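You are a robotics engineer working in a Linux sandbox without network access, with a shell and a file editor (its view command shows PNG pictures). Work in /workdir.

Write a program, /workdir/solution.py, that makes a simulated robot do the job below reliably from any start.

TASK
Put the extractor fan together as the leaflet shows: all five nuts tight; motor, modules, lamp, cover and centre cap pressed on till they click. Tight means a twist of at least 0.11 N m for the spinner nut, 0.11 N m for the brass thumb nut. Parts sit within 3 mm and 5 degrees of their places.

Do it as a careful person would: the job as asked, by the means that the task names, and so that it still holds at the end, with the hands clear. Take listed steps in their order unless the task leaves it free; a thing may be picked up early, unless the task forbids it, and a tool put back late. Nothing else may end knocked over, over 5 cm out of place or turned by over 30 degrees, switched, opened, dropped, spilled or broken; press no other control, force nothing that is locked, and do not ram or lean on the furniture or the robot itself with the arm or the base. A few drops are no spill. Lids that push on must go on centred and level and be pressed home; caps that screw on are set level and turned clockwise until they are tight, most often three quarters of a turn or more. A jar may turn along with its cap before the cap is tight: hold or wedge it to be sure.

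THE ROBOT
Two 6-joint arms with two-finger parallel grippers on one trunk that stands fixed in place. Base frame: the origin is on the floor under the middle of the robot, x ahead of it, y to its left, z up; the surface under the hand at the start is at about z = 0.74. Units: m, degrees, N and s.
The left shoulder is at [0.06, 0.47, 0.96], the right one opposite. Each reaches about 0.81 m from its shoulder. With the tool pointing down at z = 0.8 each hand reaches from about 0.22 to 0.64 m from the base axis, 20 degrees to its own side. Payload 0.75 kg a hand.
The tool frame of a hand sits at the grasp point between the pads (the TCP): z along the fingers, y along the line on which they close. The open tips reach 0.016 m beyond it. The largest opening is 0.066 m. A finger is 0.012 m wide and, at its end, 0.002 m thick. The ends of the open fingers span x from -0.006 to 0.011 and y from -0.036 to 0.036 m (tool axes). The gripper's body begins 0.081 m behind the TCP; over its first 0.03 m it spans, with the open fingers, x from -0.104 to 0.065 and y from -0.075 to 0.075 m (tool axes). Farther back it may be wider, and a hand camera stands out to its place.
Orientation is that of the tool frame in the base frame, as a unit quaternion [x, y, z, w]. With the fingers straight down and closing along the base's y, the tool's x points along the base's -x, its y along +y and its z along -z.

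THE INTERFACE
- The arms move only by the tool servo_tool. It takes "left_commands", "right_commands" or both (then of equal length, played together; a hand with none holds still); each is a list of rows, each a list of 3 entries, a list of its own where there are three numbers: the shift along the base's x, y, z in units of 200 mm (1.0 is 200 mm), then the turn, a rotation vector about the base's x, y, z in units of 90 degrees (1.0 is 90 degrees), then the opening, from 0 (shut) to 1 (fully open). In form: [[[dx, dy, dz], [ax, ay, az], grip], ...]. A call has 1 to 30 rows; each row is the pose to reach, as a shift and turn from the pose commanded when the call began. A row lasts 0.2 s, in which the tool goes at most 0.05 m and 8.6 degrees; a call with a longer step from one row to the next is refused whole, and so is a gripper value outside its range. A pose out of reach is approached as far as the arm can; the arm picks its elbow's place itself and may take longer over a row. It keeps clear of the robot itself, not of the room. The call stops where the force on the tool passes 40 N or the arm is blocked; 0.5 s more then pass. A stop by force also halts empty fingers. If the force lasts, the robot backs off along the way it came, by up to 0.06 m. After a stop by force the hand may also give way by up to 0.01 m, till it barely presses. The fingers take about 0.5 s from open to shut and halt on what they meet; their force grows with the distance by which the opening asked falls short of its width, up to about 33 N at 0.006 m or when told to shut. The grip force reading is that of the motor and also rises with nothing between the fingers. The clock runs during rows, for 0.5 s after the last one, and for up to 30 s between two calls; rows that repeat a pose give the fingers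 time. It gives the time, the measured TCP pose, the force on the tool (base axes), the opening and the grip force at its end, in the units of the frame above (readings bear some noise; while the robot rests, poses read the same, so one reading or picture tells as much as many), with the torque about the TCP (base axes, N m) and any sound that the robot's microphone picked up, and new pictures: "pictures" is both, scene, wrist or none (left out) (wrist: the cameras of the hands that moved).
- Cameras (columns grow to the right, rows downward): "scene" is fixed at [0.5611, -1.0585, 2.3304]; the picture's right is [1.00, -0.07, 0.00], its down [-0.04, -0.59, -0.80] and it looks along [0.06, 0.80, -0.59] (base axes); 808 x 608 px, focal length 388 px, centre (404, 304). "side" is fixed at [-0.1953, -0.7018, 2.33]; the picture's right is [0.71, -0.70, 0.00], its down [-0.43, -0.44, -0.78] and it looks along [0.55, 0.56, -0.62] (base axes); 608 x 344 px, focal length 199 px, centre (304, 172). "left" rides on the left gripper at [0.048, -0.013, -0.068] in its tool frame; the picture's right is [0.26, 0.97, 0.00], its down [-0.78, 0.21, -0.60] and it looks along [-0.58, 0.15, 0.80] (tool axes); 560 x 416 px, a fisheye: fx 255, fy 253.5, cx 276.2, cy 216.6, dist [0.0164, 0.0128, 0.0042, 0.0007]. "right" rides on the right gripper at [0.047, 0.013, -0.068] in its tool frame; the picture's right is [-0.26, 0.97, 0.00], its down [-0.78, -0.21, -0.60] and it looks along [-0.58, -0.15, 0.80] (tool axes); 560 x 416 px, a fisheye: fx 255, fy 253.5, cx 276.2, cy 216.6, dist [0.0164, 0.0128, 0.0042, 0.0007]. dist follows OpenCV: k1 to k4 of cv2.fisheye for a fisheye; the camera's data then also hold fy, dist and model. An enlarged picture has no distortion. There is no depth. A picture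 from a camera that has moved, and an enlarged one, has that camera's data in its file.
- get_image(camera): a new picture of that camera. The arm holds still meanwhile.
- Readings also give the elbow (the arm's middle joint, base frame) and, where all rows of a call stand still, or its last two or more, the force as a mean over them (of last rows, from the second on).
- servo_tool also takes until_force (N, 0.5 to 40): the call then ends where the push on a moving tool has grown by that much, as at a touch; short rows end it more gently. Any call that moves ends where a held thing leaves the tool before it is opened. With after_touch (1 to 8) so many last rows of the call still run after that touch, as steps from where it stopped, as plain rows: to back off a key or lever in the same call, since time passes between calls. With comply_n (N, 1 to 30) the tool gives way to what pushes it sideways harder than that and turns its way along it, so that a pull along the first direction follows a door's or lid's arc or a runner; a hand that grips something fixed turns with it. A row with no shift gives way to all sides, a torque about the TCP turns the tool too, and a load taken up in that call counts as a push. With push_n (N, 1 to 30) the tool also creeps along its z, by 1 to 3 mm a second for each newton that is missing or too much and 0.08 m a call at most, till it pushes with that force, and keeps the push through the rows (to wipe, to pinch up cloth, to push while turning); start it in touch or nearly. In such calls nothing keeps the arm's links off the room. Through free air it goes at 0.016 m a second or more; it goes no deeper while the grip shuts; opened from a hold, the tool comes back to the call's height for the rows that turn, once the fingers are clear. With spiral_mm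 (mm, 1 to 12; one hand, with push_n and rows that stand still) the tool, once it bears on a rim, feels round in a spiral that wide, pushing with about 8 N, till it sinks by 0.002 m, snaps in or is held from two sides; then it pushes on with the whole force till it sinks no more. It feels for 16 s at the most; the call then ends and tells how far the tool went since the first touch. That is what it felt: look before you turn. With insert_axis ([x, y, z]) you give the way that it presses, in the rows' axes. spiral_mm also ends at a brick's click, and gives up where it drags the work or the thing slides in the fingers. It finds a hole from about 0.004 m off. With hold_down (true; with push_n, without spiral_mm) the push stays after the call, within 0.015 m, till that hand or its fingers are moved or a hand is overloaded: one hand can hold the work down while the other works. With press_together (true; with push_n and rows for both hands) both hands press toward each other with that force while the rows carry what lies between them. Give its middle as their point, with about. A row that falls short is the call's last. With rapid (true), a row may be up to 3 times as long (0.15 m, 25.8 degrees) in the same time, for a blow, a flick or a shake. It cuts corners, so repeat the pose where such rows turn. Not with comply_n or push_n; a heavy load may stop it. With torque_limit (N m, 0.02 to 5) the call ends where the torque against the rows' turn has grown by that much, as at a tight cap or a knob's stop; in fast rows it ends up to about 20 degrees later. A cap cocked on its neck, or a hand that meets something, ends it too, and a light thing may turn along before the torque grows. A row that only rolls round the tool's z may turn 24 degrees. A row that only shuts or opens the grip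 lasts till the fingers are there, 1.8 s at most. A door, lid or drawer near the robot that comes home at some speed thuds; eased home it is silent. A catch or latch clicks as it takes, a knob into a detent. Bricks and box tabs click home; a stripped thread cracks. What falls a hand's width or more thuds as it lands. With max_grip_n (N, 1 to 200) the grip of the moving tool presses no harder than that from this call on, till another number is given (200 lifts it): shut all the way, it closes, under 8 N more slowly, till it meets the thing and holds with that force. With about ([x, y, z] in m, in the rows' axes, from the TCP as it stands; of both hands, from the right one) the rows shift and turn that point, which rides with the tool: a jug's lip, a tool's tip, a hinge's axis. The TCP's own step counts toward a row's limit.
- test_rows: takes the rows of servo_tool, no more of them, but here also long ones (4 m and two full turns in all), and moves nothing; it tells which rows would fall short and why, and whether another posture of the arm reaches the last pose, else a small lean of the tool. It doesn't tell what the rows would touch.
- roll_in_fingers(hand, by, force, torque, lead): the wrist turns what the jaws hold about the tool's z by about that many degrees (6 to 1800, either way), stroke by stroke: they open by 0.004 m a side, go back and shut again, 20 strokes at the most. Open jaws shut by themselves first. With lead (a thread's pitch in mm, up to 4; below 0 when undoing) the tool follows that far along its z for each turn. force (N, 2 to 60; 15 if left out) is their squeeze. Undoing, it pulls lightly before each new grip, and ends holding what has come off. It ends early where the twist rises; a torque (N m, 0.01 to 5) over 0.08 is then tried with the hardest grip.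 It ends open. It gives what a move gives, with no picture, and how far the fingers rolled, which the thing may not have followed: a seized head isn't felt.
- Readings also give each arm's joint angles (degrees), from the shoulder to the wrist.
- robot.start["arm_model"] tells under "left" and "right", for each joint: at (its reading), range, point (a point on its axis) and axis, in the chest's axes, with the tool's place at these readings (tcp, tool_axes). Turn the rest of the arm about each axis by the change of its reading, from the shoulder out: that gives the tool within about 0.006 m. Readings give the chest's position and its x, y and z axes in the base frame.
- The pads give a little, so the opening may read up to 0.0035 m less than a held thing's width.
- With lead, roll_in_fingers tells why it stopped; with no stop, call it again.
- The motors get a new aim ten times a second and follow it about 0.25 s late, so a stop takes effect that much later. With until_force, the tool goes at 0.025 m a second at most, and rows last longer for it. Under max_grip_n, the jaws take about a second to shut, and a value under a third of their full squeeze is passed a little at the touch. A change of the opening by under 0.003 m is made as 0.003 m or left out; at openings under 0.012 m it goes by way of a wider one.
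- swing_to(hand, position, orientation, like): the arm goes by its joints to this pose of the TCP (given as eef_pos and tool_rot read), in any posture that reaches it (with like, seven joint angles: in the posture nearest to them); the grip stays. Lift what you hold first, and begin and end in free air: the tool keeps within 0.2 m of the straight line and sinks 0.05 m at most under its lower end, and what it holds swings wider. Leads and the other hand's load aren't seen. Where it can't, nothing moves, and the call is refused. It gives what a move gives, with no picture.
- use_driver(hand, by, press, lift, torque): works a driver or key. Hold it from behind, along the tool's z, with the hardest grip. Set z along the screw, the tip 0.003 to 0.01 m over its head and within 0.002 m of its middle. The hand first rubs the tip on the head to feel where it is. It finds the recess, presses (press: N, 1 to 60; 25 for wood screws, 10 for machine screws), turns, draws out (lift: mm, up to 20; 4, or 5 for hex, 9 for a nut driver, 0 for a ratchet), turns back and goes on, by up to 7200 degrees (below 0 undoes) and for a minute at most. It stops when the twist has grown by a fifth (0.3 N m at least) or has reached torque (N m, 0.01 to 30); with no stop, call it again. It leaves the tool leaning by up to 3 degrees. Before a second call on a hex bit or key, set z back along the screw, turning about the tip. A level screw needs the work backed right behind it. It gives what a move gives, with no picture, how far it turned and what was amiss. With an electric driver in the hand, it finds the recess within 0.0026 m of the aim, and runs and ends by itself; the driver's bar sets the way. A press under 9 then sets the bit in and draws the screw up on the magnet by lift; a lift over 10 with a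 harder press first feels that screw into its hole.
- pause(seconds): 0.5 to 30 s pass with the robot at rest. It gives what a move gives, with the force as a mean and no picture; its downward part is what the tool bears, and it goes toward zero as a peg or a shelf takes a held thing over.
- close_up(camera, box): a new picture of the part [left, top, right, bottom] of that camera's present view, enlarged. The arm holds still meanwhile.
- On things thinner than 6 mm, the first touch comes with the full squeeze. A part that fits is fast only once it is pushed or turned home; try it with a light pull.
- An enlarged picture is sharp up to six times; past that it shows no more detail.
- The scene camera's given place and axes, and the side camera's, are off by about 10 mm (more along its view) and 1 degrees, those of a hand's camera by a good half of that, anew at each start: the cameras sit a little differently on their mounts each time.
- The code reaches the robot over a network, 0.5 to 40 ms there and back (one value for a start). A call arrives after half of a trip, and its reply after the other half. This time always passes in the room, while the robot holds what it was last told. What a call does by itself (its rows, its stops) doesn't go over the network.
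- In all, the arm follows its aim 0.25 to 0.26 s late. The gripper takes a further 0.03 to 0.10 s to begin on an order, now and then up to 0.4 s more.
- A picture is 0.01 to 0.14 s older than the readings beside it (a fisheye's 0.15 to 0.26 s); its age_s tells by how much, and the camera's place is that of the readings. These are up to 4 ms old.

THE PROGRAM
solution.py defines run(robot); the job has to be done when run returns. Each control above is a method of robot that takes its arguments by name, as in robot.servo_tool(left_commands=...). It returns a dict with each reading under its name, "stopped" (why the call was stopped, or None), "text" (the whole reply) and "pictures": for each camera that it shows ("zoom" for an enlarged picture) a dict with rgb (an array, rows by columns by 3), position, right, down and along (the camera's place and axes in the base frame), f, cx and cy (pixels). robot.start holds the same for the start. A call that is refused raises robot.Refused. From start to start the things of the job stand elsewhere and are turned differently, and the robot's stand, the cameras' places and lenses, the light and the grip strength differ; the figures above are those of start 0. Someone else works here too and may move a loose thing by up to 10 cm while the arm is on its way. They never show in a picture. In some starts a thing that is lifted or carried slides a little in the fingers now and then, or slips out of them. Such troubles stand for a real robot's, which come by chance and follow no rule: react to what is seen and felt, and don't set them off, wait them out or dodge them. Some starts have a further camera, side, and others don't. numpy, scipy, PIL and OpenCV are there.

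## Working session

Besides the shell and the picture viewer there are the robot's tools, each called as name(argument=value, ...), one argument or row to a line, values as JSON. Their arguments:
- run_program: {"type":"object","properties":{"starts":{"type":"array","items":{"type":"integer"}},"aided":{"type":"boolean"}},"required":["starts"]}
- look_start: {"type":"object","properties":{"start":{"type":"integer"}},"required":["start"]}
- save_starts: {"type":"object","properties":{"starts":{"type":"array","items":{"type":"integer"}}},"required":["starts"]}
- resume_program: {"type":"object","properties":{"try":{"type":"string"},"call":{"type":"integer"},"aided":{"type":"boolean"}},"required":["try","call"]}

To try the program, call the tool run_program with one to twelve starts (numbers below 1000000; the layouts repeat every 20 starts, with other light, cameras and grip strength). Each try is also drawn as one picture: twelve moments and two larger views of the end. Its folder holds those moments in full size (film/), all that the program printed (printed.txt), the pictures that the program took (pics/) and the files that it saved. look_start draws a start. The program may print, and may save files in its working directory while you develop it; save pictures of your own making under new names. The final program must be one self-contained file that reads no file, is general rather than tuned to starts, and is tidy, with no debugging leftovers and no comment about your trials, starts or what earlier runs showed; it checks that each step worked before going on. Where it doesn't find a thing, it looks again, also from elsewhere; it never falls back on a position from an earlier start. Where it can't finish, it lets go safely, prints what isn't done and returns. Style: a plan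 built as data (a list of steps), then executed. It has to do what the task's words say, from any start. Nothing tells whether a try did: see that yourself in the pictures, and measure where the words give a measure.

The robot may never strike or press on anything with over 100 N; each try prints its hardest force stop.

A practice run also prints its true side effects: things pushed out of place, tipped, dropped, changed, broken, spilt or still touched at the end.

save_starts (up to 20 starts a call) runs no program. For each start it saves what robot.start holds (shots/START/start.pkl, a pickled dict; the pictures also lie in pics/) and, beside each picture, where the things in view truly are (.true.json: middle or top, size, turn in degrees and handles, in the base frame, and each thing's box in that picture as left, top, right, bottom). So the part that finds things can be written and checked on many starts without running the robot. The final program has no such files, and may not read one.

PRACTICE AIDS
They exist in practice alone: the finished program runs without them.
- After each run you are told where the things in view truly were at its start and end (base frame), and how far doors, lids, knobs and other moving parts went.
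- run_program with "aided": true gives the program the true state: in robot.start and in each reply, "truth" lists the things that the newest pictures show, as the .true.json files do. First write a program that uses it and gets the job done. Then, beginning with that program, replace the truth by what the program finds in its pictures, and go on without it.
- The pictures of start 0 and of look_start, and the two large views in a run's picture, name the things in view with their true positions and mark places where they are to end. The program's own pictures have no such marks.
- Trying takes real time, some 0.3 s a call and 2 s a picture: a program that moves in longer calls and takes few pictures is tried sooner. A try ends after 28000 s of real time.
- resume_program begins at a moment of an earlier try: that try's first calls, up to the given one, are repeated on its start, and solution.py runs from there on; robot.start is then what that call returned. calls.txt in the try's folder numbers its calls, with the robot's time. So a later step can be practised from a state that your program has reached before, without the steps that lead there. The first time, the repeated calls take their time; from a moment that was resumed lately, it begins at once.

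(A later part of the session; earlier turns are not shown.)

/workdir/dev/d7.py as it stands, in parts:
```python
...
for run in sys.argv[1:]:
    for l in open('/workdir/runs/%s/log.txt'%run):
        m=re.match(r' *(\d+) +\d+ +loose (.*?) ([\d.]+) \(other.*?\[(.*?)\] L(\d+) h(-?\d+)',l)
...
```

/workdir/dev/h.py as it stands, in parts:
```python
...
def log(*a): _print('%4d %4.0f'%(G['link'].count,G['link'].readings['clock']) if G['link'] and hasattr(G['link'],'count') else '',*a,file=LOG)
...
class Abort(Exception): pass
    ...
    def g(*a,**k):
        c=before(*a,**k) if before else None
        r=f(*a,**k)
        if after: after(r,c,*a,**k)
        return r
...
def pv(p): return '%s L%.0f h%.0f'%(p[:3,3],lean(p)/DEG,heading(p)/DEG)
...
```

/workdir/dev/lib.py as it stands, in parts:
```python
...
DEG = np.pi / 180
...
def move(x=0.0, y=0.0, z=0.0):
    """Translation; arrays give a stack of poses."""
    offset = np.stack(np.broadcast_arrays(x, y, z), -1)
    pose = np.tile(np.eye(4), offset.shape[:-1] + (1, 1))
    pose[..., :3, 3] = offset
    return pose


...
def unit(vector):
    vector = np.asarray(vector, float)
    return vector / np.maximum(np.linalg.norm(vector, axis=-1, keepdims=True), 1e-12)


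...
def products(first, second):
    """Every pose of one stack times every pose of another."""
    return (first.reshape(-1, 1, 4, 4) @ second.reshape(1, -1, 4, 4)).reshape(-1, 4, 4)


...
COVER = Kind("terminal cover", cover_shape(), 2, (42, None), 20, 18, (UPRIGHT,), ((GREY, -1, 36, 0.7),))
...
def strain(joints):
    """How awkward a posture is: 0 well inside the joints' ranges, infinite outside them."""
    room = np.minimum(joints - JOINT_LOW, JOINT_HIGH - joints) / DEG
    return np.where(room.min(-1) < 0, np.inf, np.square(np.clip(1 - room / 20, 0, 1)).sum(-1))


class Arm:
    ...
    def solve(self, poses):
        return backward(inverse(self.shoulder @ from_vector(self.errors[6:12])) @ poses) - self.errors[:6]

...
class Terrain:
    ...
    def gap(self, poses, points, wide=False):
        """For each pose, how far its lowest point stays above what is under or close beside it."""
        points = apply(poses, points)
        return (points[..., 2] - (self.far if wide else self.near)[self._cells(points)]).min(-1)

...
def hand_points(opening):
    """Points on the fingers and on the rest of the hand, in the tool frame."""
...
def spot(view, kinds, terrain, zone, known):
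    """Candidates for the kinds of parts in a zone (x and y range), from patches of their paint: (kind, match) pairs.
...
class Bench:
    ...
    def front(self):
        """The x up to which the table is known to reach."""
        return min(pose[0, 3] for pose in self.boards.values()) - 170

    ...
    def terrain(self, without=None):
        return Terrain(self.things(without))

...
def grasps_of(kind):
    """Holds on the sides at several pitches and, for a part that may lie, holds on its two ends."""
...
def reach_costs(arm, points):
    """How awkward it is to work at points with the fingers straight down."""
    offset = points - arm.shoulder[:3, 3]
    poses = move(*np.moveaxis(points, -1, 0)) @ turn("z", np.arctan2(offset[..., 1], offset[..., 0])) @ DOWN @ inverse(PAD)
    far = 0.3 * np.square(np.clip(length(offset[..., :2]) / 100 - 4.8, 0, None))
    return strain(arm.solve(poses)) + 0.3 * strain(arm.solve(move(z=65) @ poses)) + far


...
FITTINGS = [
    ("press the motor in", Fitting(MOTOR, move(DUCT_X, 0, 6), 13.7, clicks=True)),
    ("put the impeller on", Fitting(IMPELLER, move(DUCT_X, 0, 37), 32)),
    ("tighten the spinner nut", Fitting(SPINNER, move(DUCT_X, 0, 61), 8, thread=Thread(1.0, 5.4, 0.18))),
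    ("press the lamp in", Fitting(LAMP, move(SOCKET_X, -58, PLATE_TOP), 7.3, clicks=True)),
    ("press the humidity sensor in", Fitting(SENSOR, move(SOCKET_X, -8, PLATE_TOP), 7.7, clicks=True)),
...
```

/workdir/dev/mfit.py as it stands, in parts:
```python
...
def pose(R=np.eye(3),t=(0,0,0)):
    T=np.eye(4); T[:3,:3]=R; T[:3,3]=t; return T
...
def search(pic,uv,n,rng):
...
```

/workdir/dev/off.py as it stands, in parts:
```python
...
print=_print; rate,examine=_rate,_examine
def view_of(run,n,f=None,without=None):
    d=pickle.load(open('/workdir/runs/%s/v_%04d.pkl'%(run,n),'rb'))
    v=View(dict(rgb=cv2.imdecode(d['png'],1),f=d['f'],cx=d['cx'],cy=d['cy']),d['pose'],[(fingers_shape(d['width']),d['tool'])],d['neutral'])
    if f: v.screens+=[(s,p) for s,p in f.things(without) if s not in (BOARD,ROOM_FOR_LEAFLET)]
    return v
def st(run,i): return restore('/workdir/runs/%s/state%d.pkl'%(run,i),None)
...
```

View /workdir/pics/a.png

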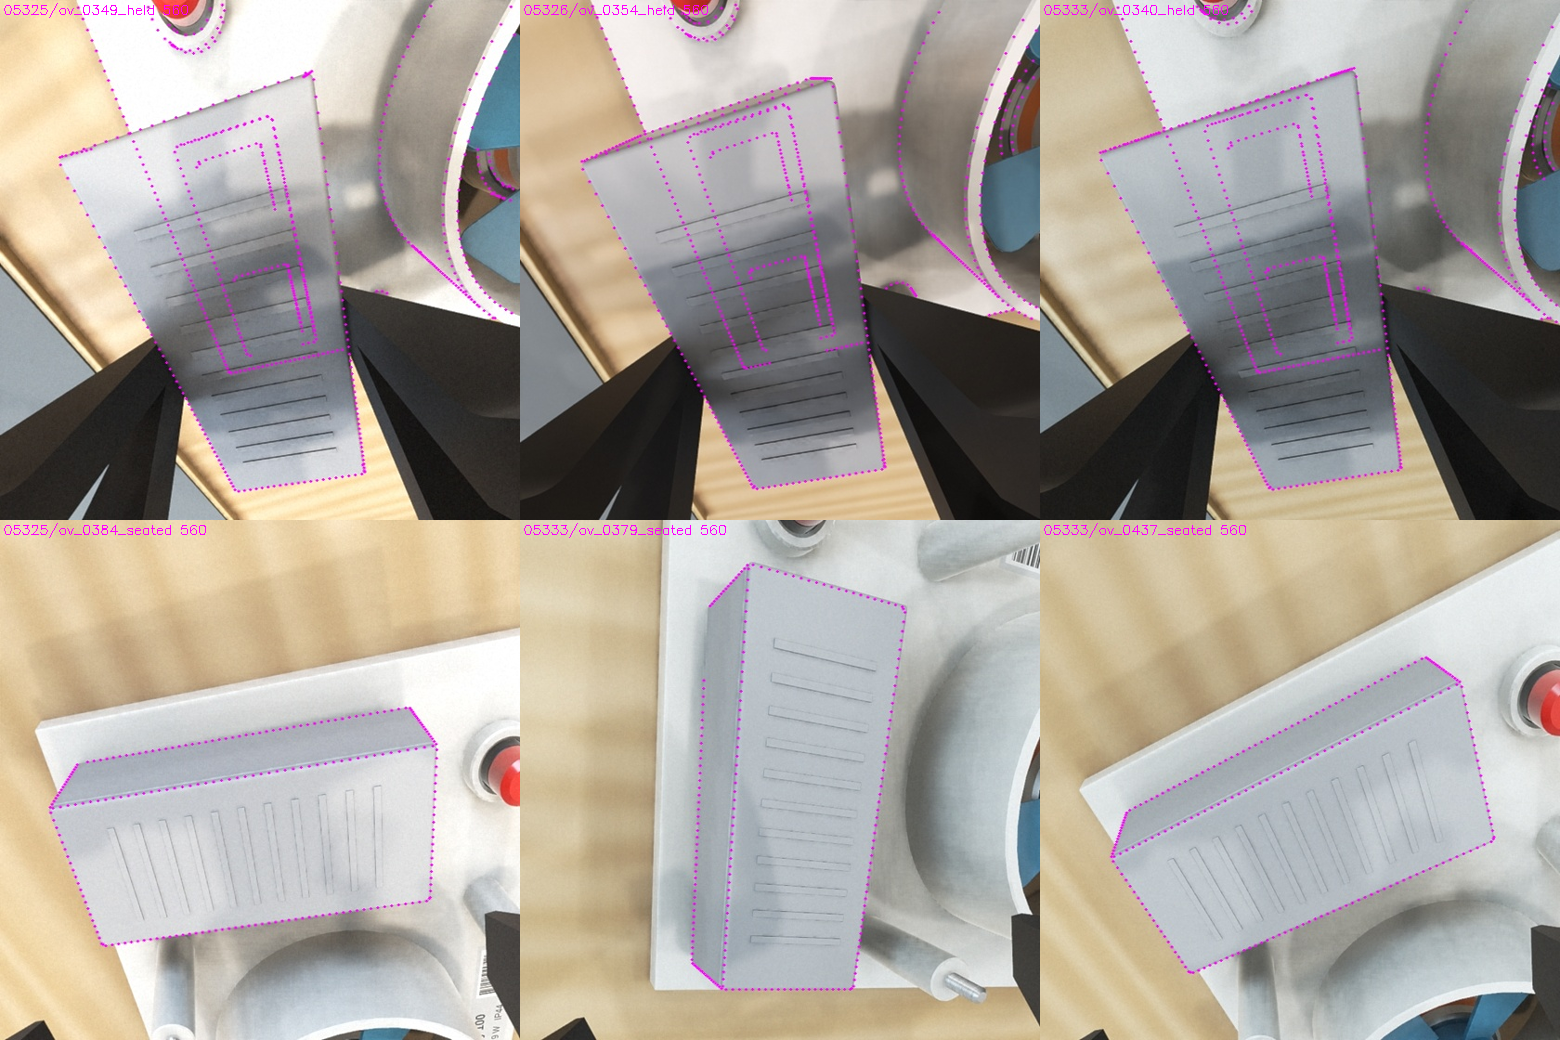

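```bash
cd /workdir; for r in runs/05[23]_start*; do echo -n "$r: "; awk '/== 1 /,/== 2 /' $r/log.txt | grep flat | cut -c10-70 | tr '\n' '|'; grep "cal \[" $r/log.txt | tail -1 | cut -c10-50; done
cd dev; cat > d9.py <<'EOF'
exec(open('/workdir/dev/off.py').read())
for RUN in ('053_start37','053_start36'):
  f=st(RUN,13); fit_=FITTINGS[6][1]; g=grasps_of(COVER); T=f.terrain(); print(pv(f.housing))
  for arm in f.arms:
    seats=fit_.seat@COVER.spins; P=products(f.housing@seats,g.poses[g.lifts==0]); fing,body=hand_points(51)
    print(arm.name,'reach',reach_costs(arm,(f.housing@fit_.seat@move(z=23))[:3,3]))
    print(' pitch',g.pitches[g.lifts==0]/DEG); n=(g.lifts==0).sum()
    print(' strain',strain(arm.solve(P))[:n]); print(' up',strain(arm.solve(move(z=60)@P))[:n]); print(' fingers',T.gap(P,fing)[:n]); print(' body',T.gap(P,body,True)[:n])
EOF
python3 d9.py
```

```text
runs/052_start20:    flat 0.47 [722.3  43.8 740. ] L0 h-6|   cal [432.4 -31.1 740. ] L0 h-2 [1.6 3.
runs/052_start22:    flat 0.50 [695.6 171.9 740. ] L0 h-1|   cal [383.8 133.  740. ] L0 h-8 [1.3 1.
runs/052_start24:    flat 0.57 [732.8 171.  740. ] L0 h16|   cal [433.1 126.1 740. ] L0 h-15 [2.9 4
runs/052_start28:    flat 0.59 [731.8 162.5 740. ] L0 h-1|   cal [469.3  69.9 740. ] L0 h26 [4.2 1.
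runs/052_start30:    flat 0.59 [741.2 -94.6 740. ] L0 h-3|   cal [397.5 -64.2 740. ] L0 h174 [1.9 1
runs/052_start31:    flat 0.52 [738.6 -27.  740. ] L0 h-4|   cal [476.3 -29.8 740. ] L0 h91 [1.3 7.
runs/052_start34:    flat 0.51 [725.7 -67.8 740. ] L0 h1|   cal [472.3 -47.  740. ] L0 h87 [1.5 2.
runs/052_start35:    flat 0.53 [737.5 -71.9 740. ] L0 h-5|   cal [ 422.9 -106.5  740. ] L0 h97 [2.7
runs/053_start21:    flat 0.54 [755.5 -21.7 740. ] L0 h-14|   cal [ 435.5 -115.2  740. ] L0 h31 [1.4
runs/053_start23:    flat 0.54 [731.5 -90.8 740. ] L0 h1|   cal [444.1   4.3 740. ] L0 h-74 [2.6 1
runs/053_start25:    flat 0.56 [707.3 -50.6 740. ] L0 h-2|   cal [428.1 -18.9 740. ] L0 h-93 [1.3 2
runs/053_start26:    flat 0.58 [736.3  -5.8 740. ] L0 h6|   cal [442.4  -1.9 740. ] L0 h-55 [1.8 2
runs/053_start27:    flat 0.53 [756.3  -1.3 740. ] L0 h-9|   cal [418.7 -15.2 740. ] L0 h144 [1.8 1
runs/053_start29:    flat 0.59 [786.7 -64.4 740. ] L0 h-1|   cal [502.6  42.3 740. ] L0 h-95 [3.8 4
runs/053_start32:    flat 0.56 [756. -38. 740.] L0 h-7|   cal [436.4 -18.5 740. ] L0 h-113 [2.4 
runs/053_start33:    flat 0.53 [719.  -51.2 740. ] L0 h-1|   cal [452.5 -10.7 740. ] L0 h-104 [2.7 
runs/053_start36:    flat 0.52 [684.6  88.5 740. ] L0 h-2|   cal [392.6   4.  740. ] L0 h-6 [2.4 4.
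runs/053_start37:    flat 0.66 [709.3 125.5 740. ] L0 h12|   cal [415.2 119.3 740. ] L0 h-101 [1.6 
runs/053_start38:    flat 0.49 [752.  143.7 740. ] L0 h6|   cal [446.4  36.9 740. ] L0 h160 [2.1 1
runs/053_start39:    flat 0.62 [727.4 -92.6 740. ] L0 h-1|   cal [425.8  15.1 740. ] L0 h-165 [2.  
[295.5  22.4 740. ] L0 h-163
left reach 0.03993879902457468
 pitch [  0.  10.  20.  28. -10. -20. -28.   0.  10.  20.  28. -10. -20. -28.]
 strain [0.  0.1 1.4 inf 0.  0.1 1.  inf inf inf inf inf inf inf]
 up [0.  0.  1.5 inf 0.  0.  0.3 inf inf inf inf inf inf inf]
 fingers [ 20.   19.3  -1.9 -19.8  19.1 -26.2 -33.4  20.  -22.8 -31.  -35.   19.1  18.3  -4.4]
 body [ -4.   -7.4 -12.2 -17.   -6.5 -10.5 -15.2  -4.   -7.4 -12.2 -22.2  -6.5 -10.5 -14.7]
right reach 0.00010763151147115987
 pitch [  0.  10.  20.  28. -10. -20. -28.   0.  10.  20.  28. -10. -20. -28.]
 strain [0.  0.  0.  0.1 0.  0.1 0.3 0.  0.  0.1 0.4 0.  0.  0.1]
 up [0.  0.  0.  0.  0.  0.  0.1 0.  0.  0.  0.1 0.  0.  0. ]
 fingers [ 20.   19.3  -1.9 -19.8  19.1 -26.2 -33.4  20.  -22.8 -31.  -35.   19.1  18.3  -4.4]
 body [ -4.   -7.4 -12.2 -17.   -6.5 -10.5 -15.2  -4.   -7.4 -12.2 -22.2  -6.5 -10.5 -14.7]
[311.6   3.8 739.9] L0 h175
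left reach 0.027619116476486495
 pitch [  0.  10.  20.  28. -10. -20. -28.   0.  10.  20.  28. -10. -20. -28.]
 strain [0.  0.1 0.6 inf 0.  0.  0.4 0.4 0.1 0.1 0.5 0.6 1.1 inf]
 up [0.  0.  0.4 inf 0.  0.  0.1 0.4 0.1 0.  0.1 0.5 0.8 inf]
 fingers [19.9 19.2 -1.9 -6.4 19.  18.2 17.6 19.9 19.2 18.7 18.4 19.  18.2 -4.5]
 body [ -4.2  -7.5 -12.3 -22.2  -6.6 -10.6 -14.8  -4.2  -7.5 -12.3 -22.4  -6.6 -10.6 -14.8]
right reach 0.0044658231269540495
 pitch [  0.  10.  20.  28. -10. -20. -28.   0.  10.  20.  28. -10. -20. -28.]
 strain [0.4 0.2 0.1 0.7 0.6 1.  inf 0.  0.  0.5 inf 0.  0.1 0.7]
 up [0.4 0.2 0.  0.2 0.5 0.7 inf 0.  0.  0.3 inf 0.  0.  0.2]
 fingers [19.9 19.2 -1.9 -6.4 19.  18.2 17.6 19.9 19.2 18.7 18.4 19.  18.2 -4.5]
 body [ -4.2  -7.5 -12.3 -22.2  -6.6 -10.6 -14.8  -4.2  -7.5 -12.3 -22.4  -6.6 -10.6 -14.8]
```

```bash
cd /workdir/dev; cat mock.py; awk '/== 5/,/== 6/' ../runs/053_start38/log.txt | grep scores | cut -c1-200
```

```text
"""Kinematic mock: checks the planning only."""
import lib,json,glob,sys,time,pickle,traceback
from lib import *
np.set_printoptions(precision=0,suppress=True,linewidth=200)
NAMES={'fan motor':MOTOR,'impeller':IMPELLER,'spinner nut':SPINNER,'pilot lamp':LAMP,'humidity sensor':SENSOR,'timer module':TIMER,'terminal cover':COVER,'fan grille':GRILLE,'brass thumb nut':NUT,'brass centre cap':CAP}
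START=pickle.load(open('/workdir/shots/0/start.pkl','rb'))
LEAF={0:(725,50,-6),1:(755,-17,-15),2:(696,172,-1),4:(733,172,16),6:(738,-7,6),9:(789,-65,-1),10:(743,-97,-3),11:(741,-26,-3),14:(730,-68,2),15:(739,-62,-5),16:(684,99,-2),18:(751,152,6)}
class Robot:
    start=START
    class Refused(Exception): pass
OUT=[]; ROWS=[0]
def _send(s,aims,rest,**k):
    q=np.array(aims)-Arm.SAG
    if (np.minimum(q-JOINT_LOW,JOINT_HIGH-q)<-3*DEG).any(): OUT.append('LIMIT%s'%(q[np.minimum(q-JOINT_LOW,JOINT_HIGH-q).min(1).argmin()]/DEG))
    if len(q)>1 and np.abs(np.diff(q,axis=0)).max()>40*DEG: OUT.append('JUMP')
    s.aim=aims[-1]; s.q=s.aim-s.sag-s.trend*s.PLAY; ROWS[0]+=len(aims)+rest+2.5
Arm._send=_send; _j=Arm.joints; Arm.joints=lambda s:s.q if hasattr(s,'q') else _j(s); Arm.reset_aim=lambda s:None
Arm.width=lambda s:max(s.grip,getattr(s,'w',0)); Arm.push=lambda s:0
def grab(arm,goal,width): glide(arm,goal); arm.grip=0; arm.w=width-1.5
_lg=lib.let_go
def let_go(arm,w): _lg(arm,w); arm.w=0
lib.grab=grab; lib.let_go=let_go; lib.descend=lambda arm,goal,*a:glide(arm,goal)
class M(Fitter):
    def look(s,*a,**k): return None
    def _measure_housing(s,*a): return True
    def find_housing(s,arm): go_to_view(s.use(arm),s.high_terrain(),s.housing[:3,3]+[0,0,30],240,0,25)
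    def measure_loose(s,arm,p): p.pose=tidied(p.kind,p.pose)
    def measure_held(s,arm): return True
    def _insert(s,arm,f,seat): glide(arm,move(z=4*bool(f.thread))@s.housing@seat@inverse(arm.load[1])); OUT.append('%s:%s%s r%.0f'%(f.kind.name[:5],arm.name[0],'' if lean(DOWN@arm.tool())<.05 else '/%.0f'%(lean(DOWN@arm.tool())/DEG),length((arm.tool()-arm.shoulder)[:2,3])))
    def _press(s,arm): return True
    def _screw(s,arm,f,p,h): p.seat=f.seat; lib.let_go(arm,20)
    def _see_seated(s,f,p,arm): return arm,0
    def _put_down(s,arm,pose): len(OUT)<40 or {}[0]; OUT.append('[relay %s %s L%.0f>%.0f %s]'%(arm.load[0].kind.name[:5],arm.name[0],lean(arm.load[0].pose)/DEG,lean(pose)/DEG,pose[:2,3])); Fitter._put_down(s,arm,pose)
    def _drag(s,arm,hold,w,way): OUT.append('[drag %s %s %.0f>%.0f]'%(arm.name[0],(way[-1]@move(DUCT_X))[:2,3],heading(way[0])/DEG,heading(way[-1])/DEG)); Fitter._drag(s,arm,hold,w,way)
def layout(n,rng):
    T={}
    for f in glob.glob('/workdir/shots/%d/pics/*.true.json'%(n%20)):
        d=json.load(open(f))
        for t in d if isinstance(d,list) else d['things']: T[(t['name'],tuple(t['centre']))]=t
    f=M(Robot(),[x for _,x in FITTINGS]); P=lambda t:move(t['centre'][0]*1000,t['centre'][1]*1000,TABLE)@turn('z',t['yaw']*DEG)
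    for t in T.values():
        if 'housing' in t['name']: f.housing=P(t)@turn('z',rng.uniform(0,7)*(n>=20))
        if 'board' in t['name']: f.boards[int(t['centre'][1]<0)]=P(t)
    if 0 not in f.boards: f.boards[0]=move(430,f.housing[1,3]+340,TABLE)
    x,y,h=LEAF.get(n%20,(735,f.housing[1,3],0)); f.leaflet=(LEAFLET,move(x,y,TABLE)@turn('z',h*DEG)); G=f.terrain()
    L=[t for t in T.values() if t['name'] in NAMES]
    if len(L)<13: L.append(dict(name='brass thumb nut',centre=[.3,-.2,.755],yaw=0))
    for t in L:
        k=NAMES[t['name']]; p=next(p for p in f.parts if p.kind is k and p.lost); c=np.array(t['centre'])*1000; tilt=t.get('tilt',0)*DEG
        if n>=20 and not tilt and rng.random()<.15 and G.level_spots(c[None],k.radius+3)[0]: tilt=rng.choice(k.rests)
        A=np.concatenate(resting_poses(k,c,G)); e=np.abs(lean(A)-tilt)+rng.random(len(A))*.01+(np.abs(k.middle(A)[:,2]-c[2])*.003)
        if tilt<1 and k.symmetry: e+=.05*np.abs(wrapped(heading(A)-t['yaw']*DEG,2*np.pi/k.symmetry))
        p.pose=A[e.argmin()]; p.lost=False
    return f
def say(t):
    if not t.startswith('done'): OUT.append('!!'+t)
    if sum(o.startswith('!!') for o in OUT)>2: raise KeyError
if __name__=='__main__':
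  for n in map(int,sys.argv[1:]):
    OUT.clear(); ROWS[0]=0; t0=time.time(); f=layout(n,np.random.default_rng(n)); lib.print=say
    try: carry_out(f,PLAN[6:])
    except KeyError: OUT.append('FAILED')
    except Exception: OUT.append(traceback.format_exc())
    print(n,'%.0fs sim %.0f'%(time.time()-t0,ROWS[0]*.2),' '.join(OUT),flush=True)
  51   91   scores motor 0.00 impel 0.00 spinn 0.00 lamp 0.72 humid 1.02 timer 0.99 termi 0.42 grill 0.00 thumb 0.46 thumb 0.00 thumb 0.00 thumb 0.00 centr 0.61
  53   99   scores motor 0.00 impel 0.00 spinn 0.42 lamp 0.72 humid 1.02 timer 0.99 termi 0.79 grill 0.00 thumb 0.51 thumb 0.00 thumb 0.00 thumb 0.00 centr 0.61
  55  106   scores motor 0.00 impel 0.00 spinn 0.42 lamp 0.72 humid 1.02 timer 0.99 termi 0.79 grill 0.00 thumb 0.73 thumb 0.51 thumb 0.00 thumb 0.00 centr 0.61
  57  114   scores motor 0.00 impel 0.00 spinn 0.42 lamp 0.72 humid 1.02 timer 0.99 termi 0.79 grill 0.00 thumb 0.73 thumb 0.51 thumb 0.00 thumb 0.00 centr 0.65
  59  118   scores motor 0.00 impel 0.00 spinn 0.42 lamp 0.72 humid 1.02 timer 0.99 termi 0.79 grill 0.00 thumb 0.73 thumb 0.51 thumb 0.00 thumb 0.00 centr 0.65
  61  123   scores motor 0.00 impel 0.00 spinn 0.42 lamp 0.72 humid 1.02 timer 0.99 termi 0.79 grill 0.00 thumb 0.73 thumb 0.51 thumb 0.00 thumb 0.00 centr 0.65
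  64  133   scores motor 0.00 impel 0.63 spinn 0.42 lamp 0.72 humid 1.02 timer 0.99 termi 0.79 grill 0.79 thumb 0.73 thumb 0.64 thumb 0.51 thumb 0.45 centr 0.65
  66  139   scores motor 0.39 impel 0.73 spinn 0.43 lamp 0.72 humid 1.02 timer 0.99 termi 0.79 grill 0.79 thumb 0.73 thumb 0.64 thumb 0.51 thumb 0.51 centr 0.65
  68  149   scores motor 0.39 impel 0.73 spinn 0.75 lamp 0.72 humid 1.02 timer 0.99 termi 0.79 grill 0.79 thumb 0.73 thumb 0.73 thumb 0.64 thumb 0.51 centr 0.65
  70  154   scores motor 0.39 impel 0.73 spinn 0.75 lamp 0.72 humid 1.02 timer 0.99 termi 0.79 grill 0.79 thumb 0.73 thumb 0.73 thumb 0.71 thumb 0.51 centr 0.65
  72  160   scores motor 0.39 impel 0.73 spinn 0.75 lamp 0.72 humid 1.02 timer 0.99 termi 0.79 grill 0.79 thumb 0.73 thumb 0.73 thumb 0.71 thumb 0.51 centr 0.65
  74  164   scores motor 0.39 impel 0.73 spinn 0.75 lamp 0.72 humid 1.02 timer 0.99 termi 0.79 grill 0.79 thumb 0.73 thumb 0.73 thumb 0.71 thumb 0.51 centr 0.65
  76  172   scores motor 0.39 impel 0.73 spinn 0.75 lamp 0.72 humid 1.02 timer 0.99 termi 0.79 grill 0.79 thumb 0.73 thumb 0.73 thumb 0.71 thumb 0.51 centr 0.65
  78  180   scores motor 0.50 impel 0.73 spinn 0.75 lamp 0.72 humid 1.02 timer 0.99 termi 0.79 grill 0.79 thumb 0.73 thumb 0.73 thumb 0.71 thumb 0.51 centr 0.65
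```

```bash
cd /workdir; python3 - <<'EOF'
import glob,re,collections
S=collections.defaultdict(list)
for f in glob.glob('runs/05[0-3]_start*/log.txt'):
    for l in open(f):
        m=re.search(r'loose (.*?) (\d\.\d\d) \(other way (\S+)\) \[\s*(\S+)\s+(\S+)\s+(\S+)\s*\] L(\d+)',l)
        if m and float(m[4])<625 and not (m[1]=='terminal cover' and '37' in f): S[m[1],'up' if int(m[7])<45 else 'lying' if int(m[7])<135 else 'down'].append(float(m[2]))
for k in sorted(S): v=sorted(S[k]); print(k,len(v),v[:7],'med',v[len(v)//2])
EOF
cd dev; cat > d10.py <<'EOF'
import sys,re
RUN=sys.argv[1]
exec(open('/workdir/dev/off.py').read())
L=open('/workdir/runs/%s/log.txt'%RUN).read(); seg=L[L.index('== 5'):L.index('done: find the parts')]
ns=[int(l.split()[0]) for l in seg.split('\n') if 'scores' in l]
f=st(RUN,5); ground=f.terrain(); cands=[]
for count,n in enumerate(ns):
    v=view_of(RUN,n,f); ax=v.pose[:3,:3]@unit([*((v.size/2-v.centre)/v.focal),1]); point=v.pose[:3,3]+ax*(755-v.pose[2,3])/ax[2]
    zone=((max(f.front()-10,point[0]-230),point[0]+230),(point[1]-230,point[1]+230))
    cands+=[(n,k.name,m.score,m.pose) for k,m in spot(v,list({p.kind for p in f.parts}),ground,zone,[])]
pickle.dump(cands,open('/tmp/off/c_%s.pkl'%RUN,'wb'))
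EOF
ls -d ../runs/05[23]_start* | xargs -n1 basename | OMP_NUM_THREADS=1 timeout 560 xargs -P2 -L1 python3 d10.py; ls /tmp/off
```

```text
('centre cap', 'up') 17 [0.63, 0.64, 0.67, 0.68, 0.69, 0.7, 0.7] med 0.72
('grille', 'up') 16 [0.69, 0.73, 0.74, 0.74, 0.74, 0.74, 0.74] med 0.76
('humidity sensor', 'lying') 8 [0.51, 0.54, 0.57, 0.57, 0.62, 0.62, 0.69] med 0.62
('humidity sensor', 'up') 19 [0.79, 0.79, 0.81, 0.82, 0.86, 0.87, 0.87] med 0.9
('impeller', 'up') 21 [0.08, 0.62, 0.64, 0.65, 0.65, 0.66, 0.67] med 0.68
('lamp', 'lying') 5 [0.01, 0.15, 0.44, 0.48, 0.62] med 0.44
('lamp', 'up') 29 [0.14, 0.19, 0.22, 0.25, 0.52, 0.57, 0.58] med 0.61
('motor', 'up') 28 [0.4, 0.43, 0.43, 0.43, 0.44, 0.49, 0.5] med 0.54
('spinner nut', 'lying') 2 [0.01, 0.1] med 0.1
('spinner nut', 'up') 24 [0.44, 0.46, 0.5, 0.56, 0.56, 0.57, 0.58] med 0.63
('terminal cover', 'up') 18 [0.06, 0.63, 0.63, 0.64, 0.65, 0.68, 0.69] med 0.71
('thumb nut', 'lying') 5 [0.55, 0.59, 0.62, 0.64, 0.67] med 0.62
('thumb nut', 'up') 76 [0.0, 0.39, 0.45, 0.55, 0.55, 0.56, 0.56] med 0.66
('timer', 'lying') 7 [0.02, 0.61, 0.62, 0.62, 0.65, 0.67, 0.79] med 0.62
('timer', 'up') 19 [0.83, 0.83, 0.87, 0.87, 0.88, 0.88, 0.89] med 0.9
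c_052_start20.pkl
c_052_start22.pkl
c_052_start24.pkl
c_052_start28.pkl
c_052_start30.pkl
c_052_start31.pkl
c_052_start34.pkl
c_052_start35.pkl
c_053_start21.pkl
c_053_start23.pkl
c_053_start25.pkl
c_053_start26.pkl
c_053_start27.pkl
c_053_start29.pkl
c_053_start32.pkl
c_053_start33.pkl
c_053_start36.pkl
c_053_start37.pkl
log.txt
```

```bash
cd /workdir; ls; ls src dev; wc -l src/*; cat dev/b.sh; cat dev/ed.py
```

```text
__pycache__
dev
pics
runs
shots
solution.py
src
start0
t_list.py
dev:
__pycache__
a7.py
a8.py
a9.py
b.sh
cal0.pkl
cal0.py
col.pkl
d1.py
d10.py
d2.py
d3.py
d4.py
d5.py
d6.py
d7.py
d8.py
d9.py
e1.py
e10.py
e11.py
e12.py
e13.py
e14.py
e15.py
e16.py
e17.py
e18.py
e19.py
e2.py
e20.py
e21.py
e22.py
e23.py
e24.py
e3.py
e4.py
e5.py
e6.py
e7.py
e8.py
e9.py
ed.py
h.py
io_.py
k1.py
k2.py
k3.py
kin.py
lib.py
m_f.py
m_g.py
m_h.py
m_p.py
m_q.py
m_r.py
m_s.py
mfit.py
mk.sh
mock.py
mont.py
off.py
p1.py
p2.py
q.py
r.py
sv.py
t1.py
t2.py
t3.py
t4.py
v.py
x.py
xlib.py

src:
s1_geometry.py
s2_models.py
s2_parts.py
s3_vision.py
s4_arm.py
s5_motion.py
s5b_find.py
s6_bench.py
s7_hands.py
s8_fitter.py
s9_plan.py
   122 src/s1_geometry.py
   280 src/s2_models.py
    65 src/s2_parts.py
   198 src/s3_vision.py
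   210 src/s4_arm.py
   226 src/s5_motion.py
   117 src/s5b_find.py
   291 src/s6_bench.py
   138 src/s7_hands.py
   547 src/s8_fitter.py
    49 src/s9_plan.py
  2243 total
#!/bin/bash
# build: library into dev/lib.py, and solution.py = library + given dev scripts
cd /workdir; cat $(ls src/s*.py | LC_ALL=C sort) > dev/lib.py; cat dev/lib.py "$@" > solution.py; python3 -m py_compile solution.py
import glob
def path(p): return '/workdir/'+p if '/' in p else glob.glob('/workdir/src/'+p+'*')[0]
def sub(p,a,b,n=1):
    p=path(p); s=open(p).read()
    assert s.count(a)>=1,('missing',p,a[:60])
    assert n==0 or s.count(a)==n,('count',s.count(a),p,a[:60])
    open(p,'w').write(s.replace(a,b))
def cut(p,a,b,new):
    p=path(p); s=open(p).read(); i=s.index(a); j=s.index(b,i+1) if b else len(s)
    open(p,'w').write(s[:i]+new+s[j:])
```

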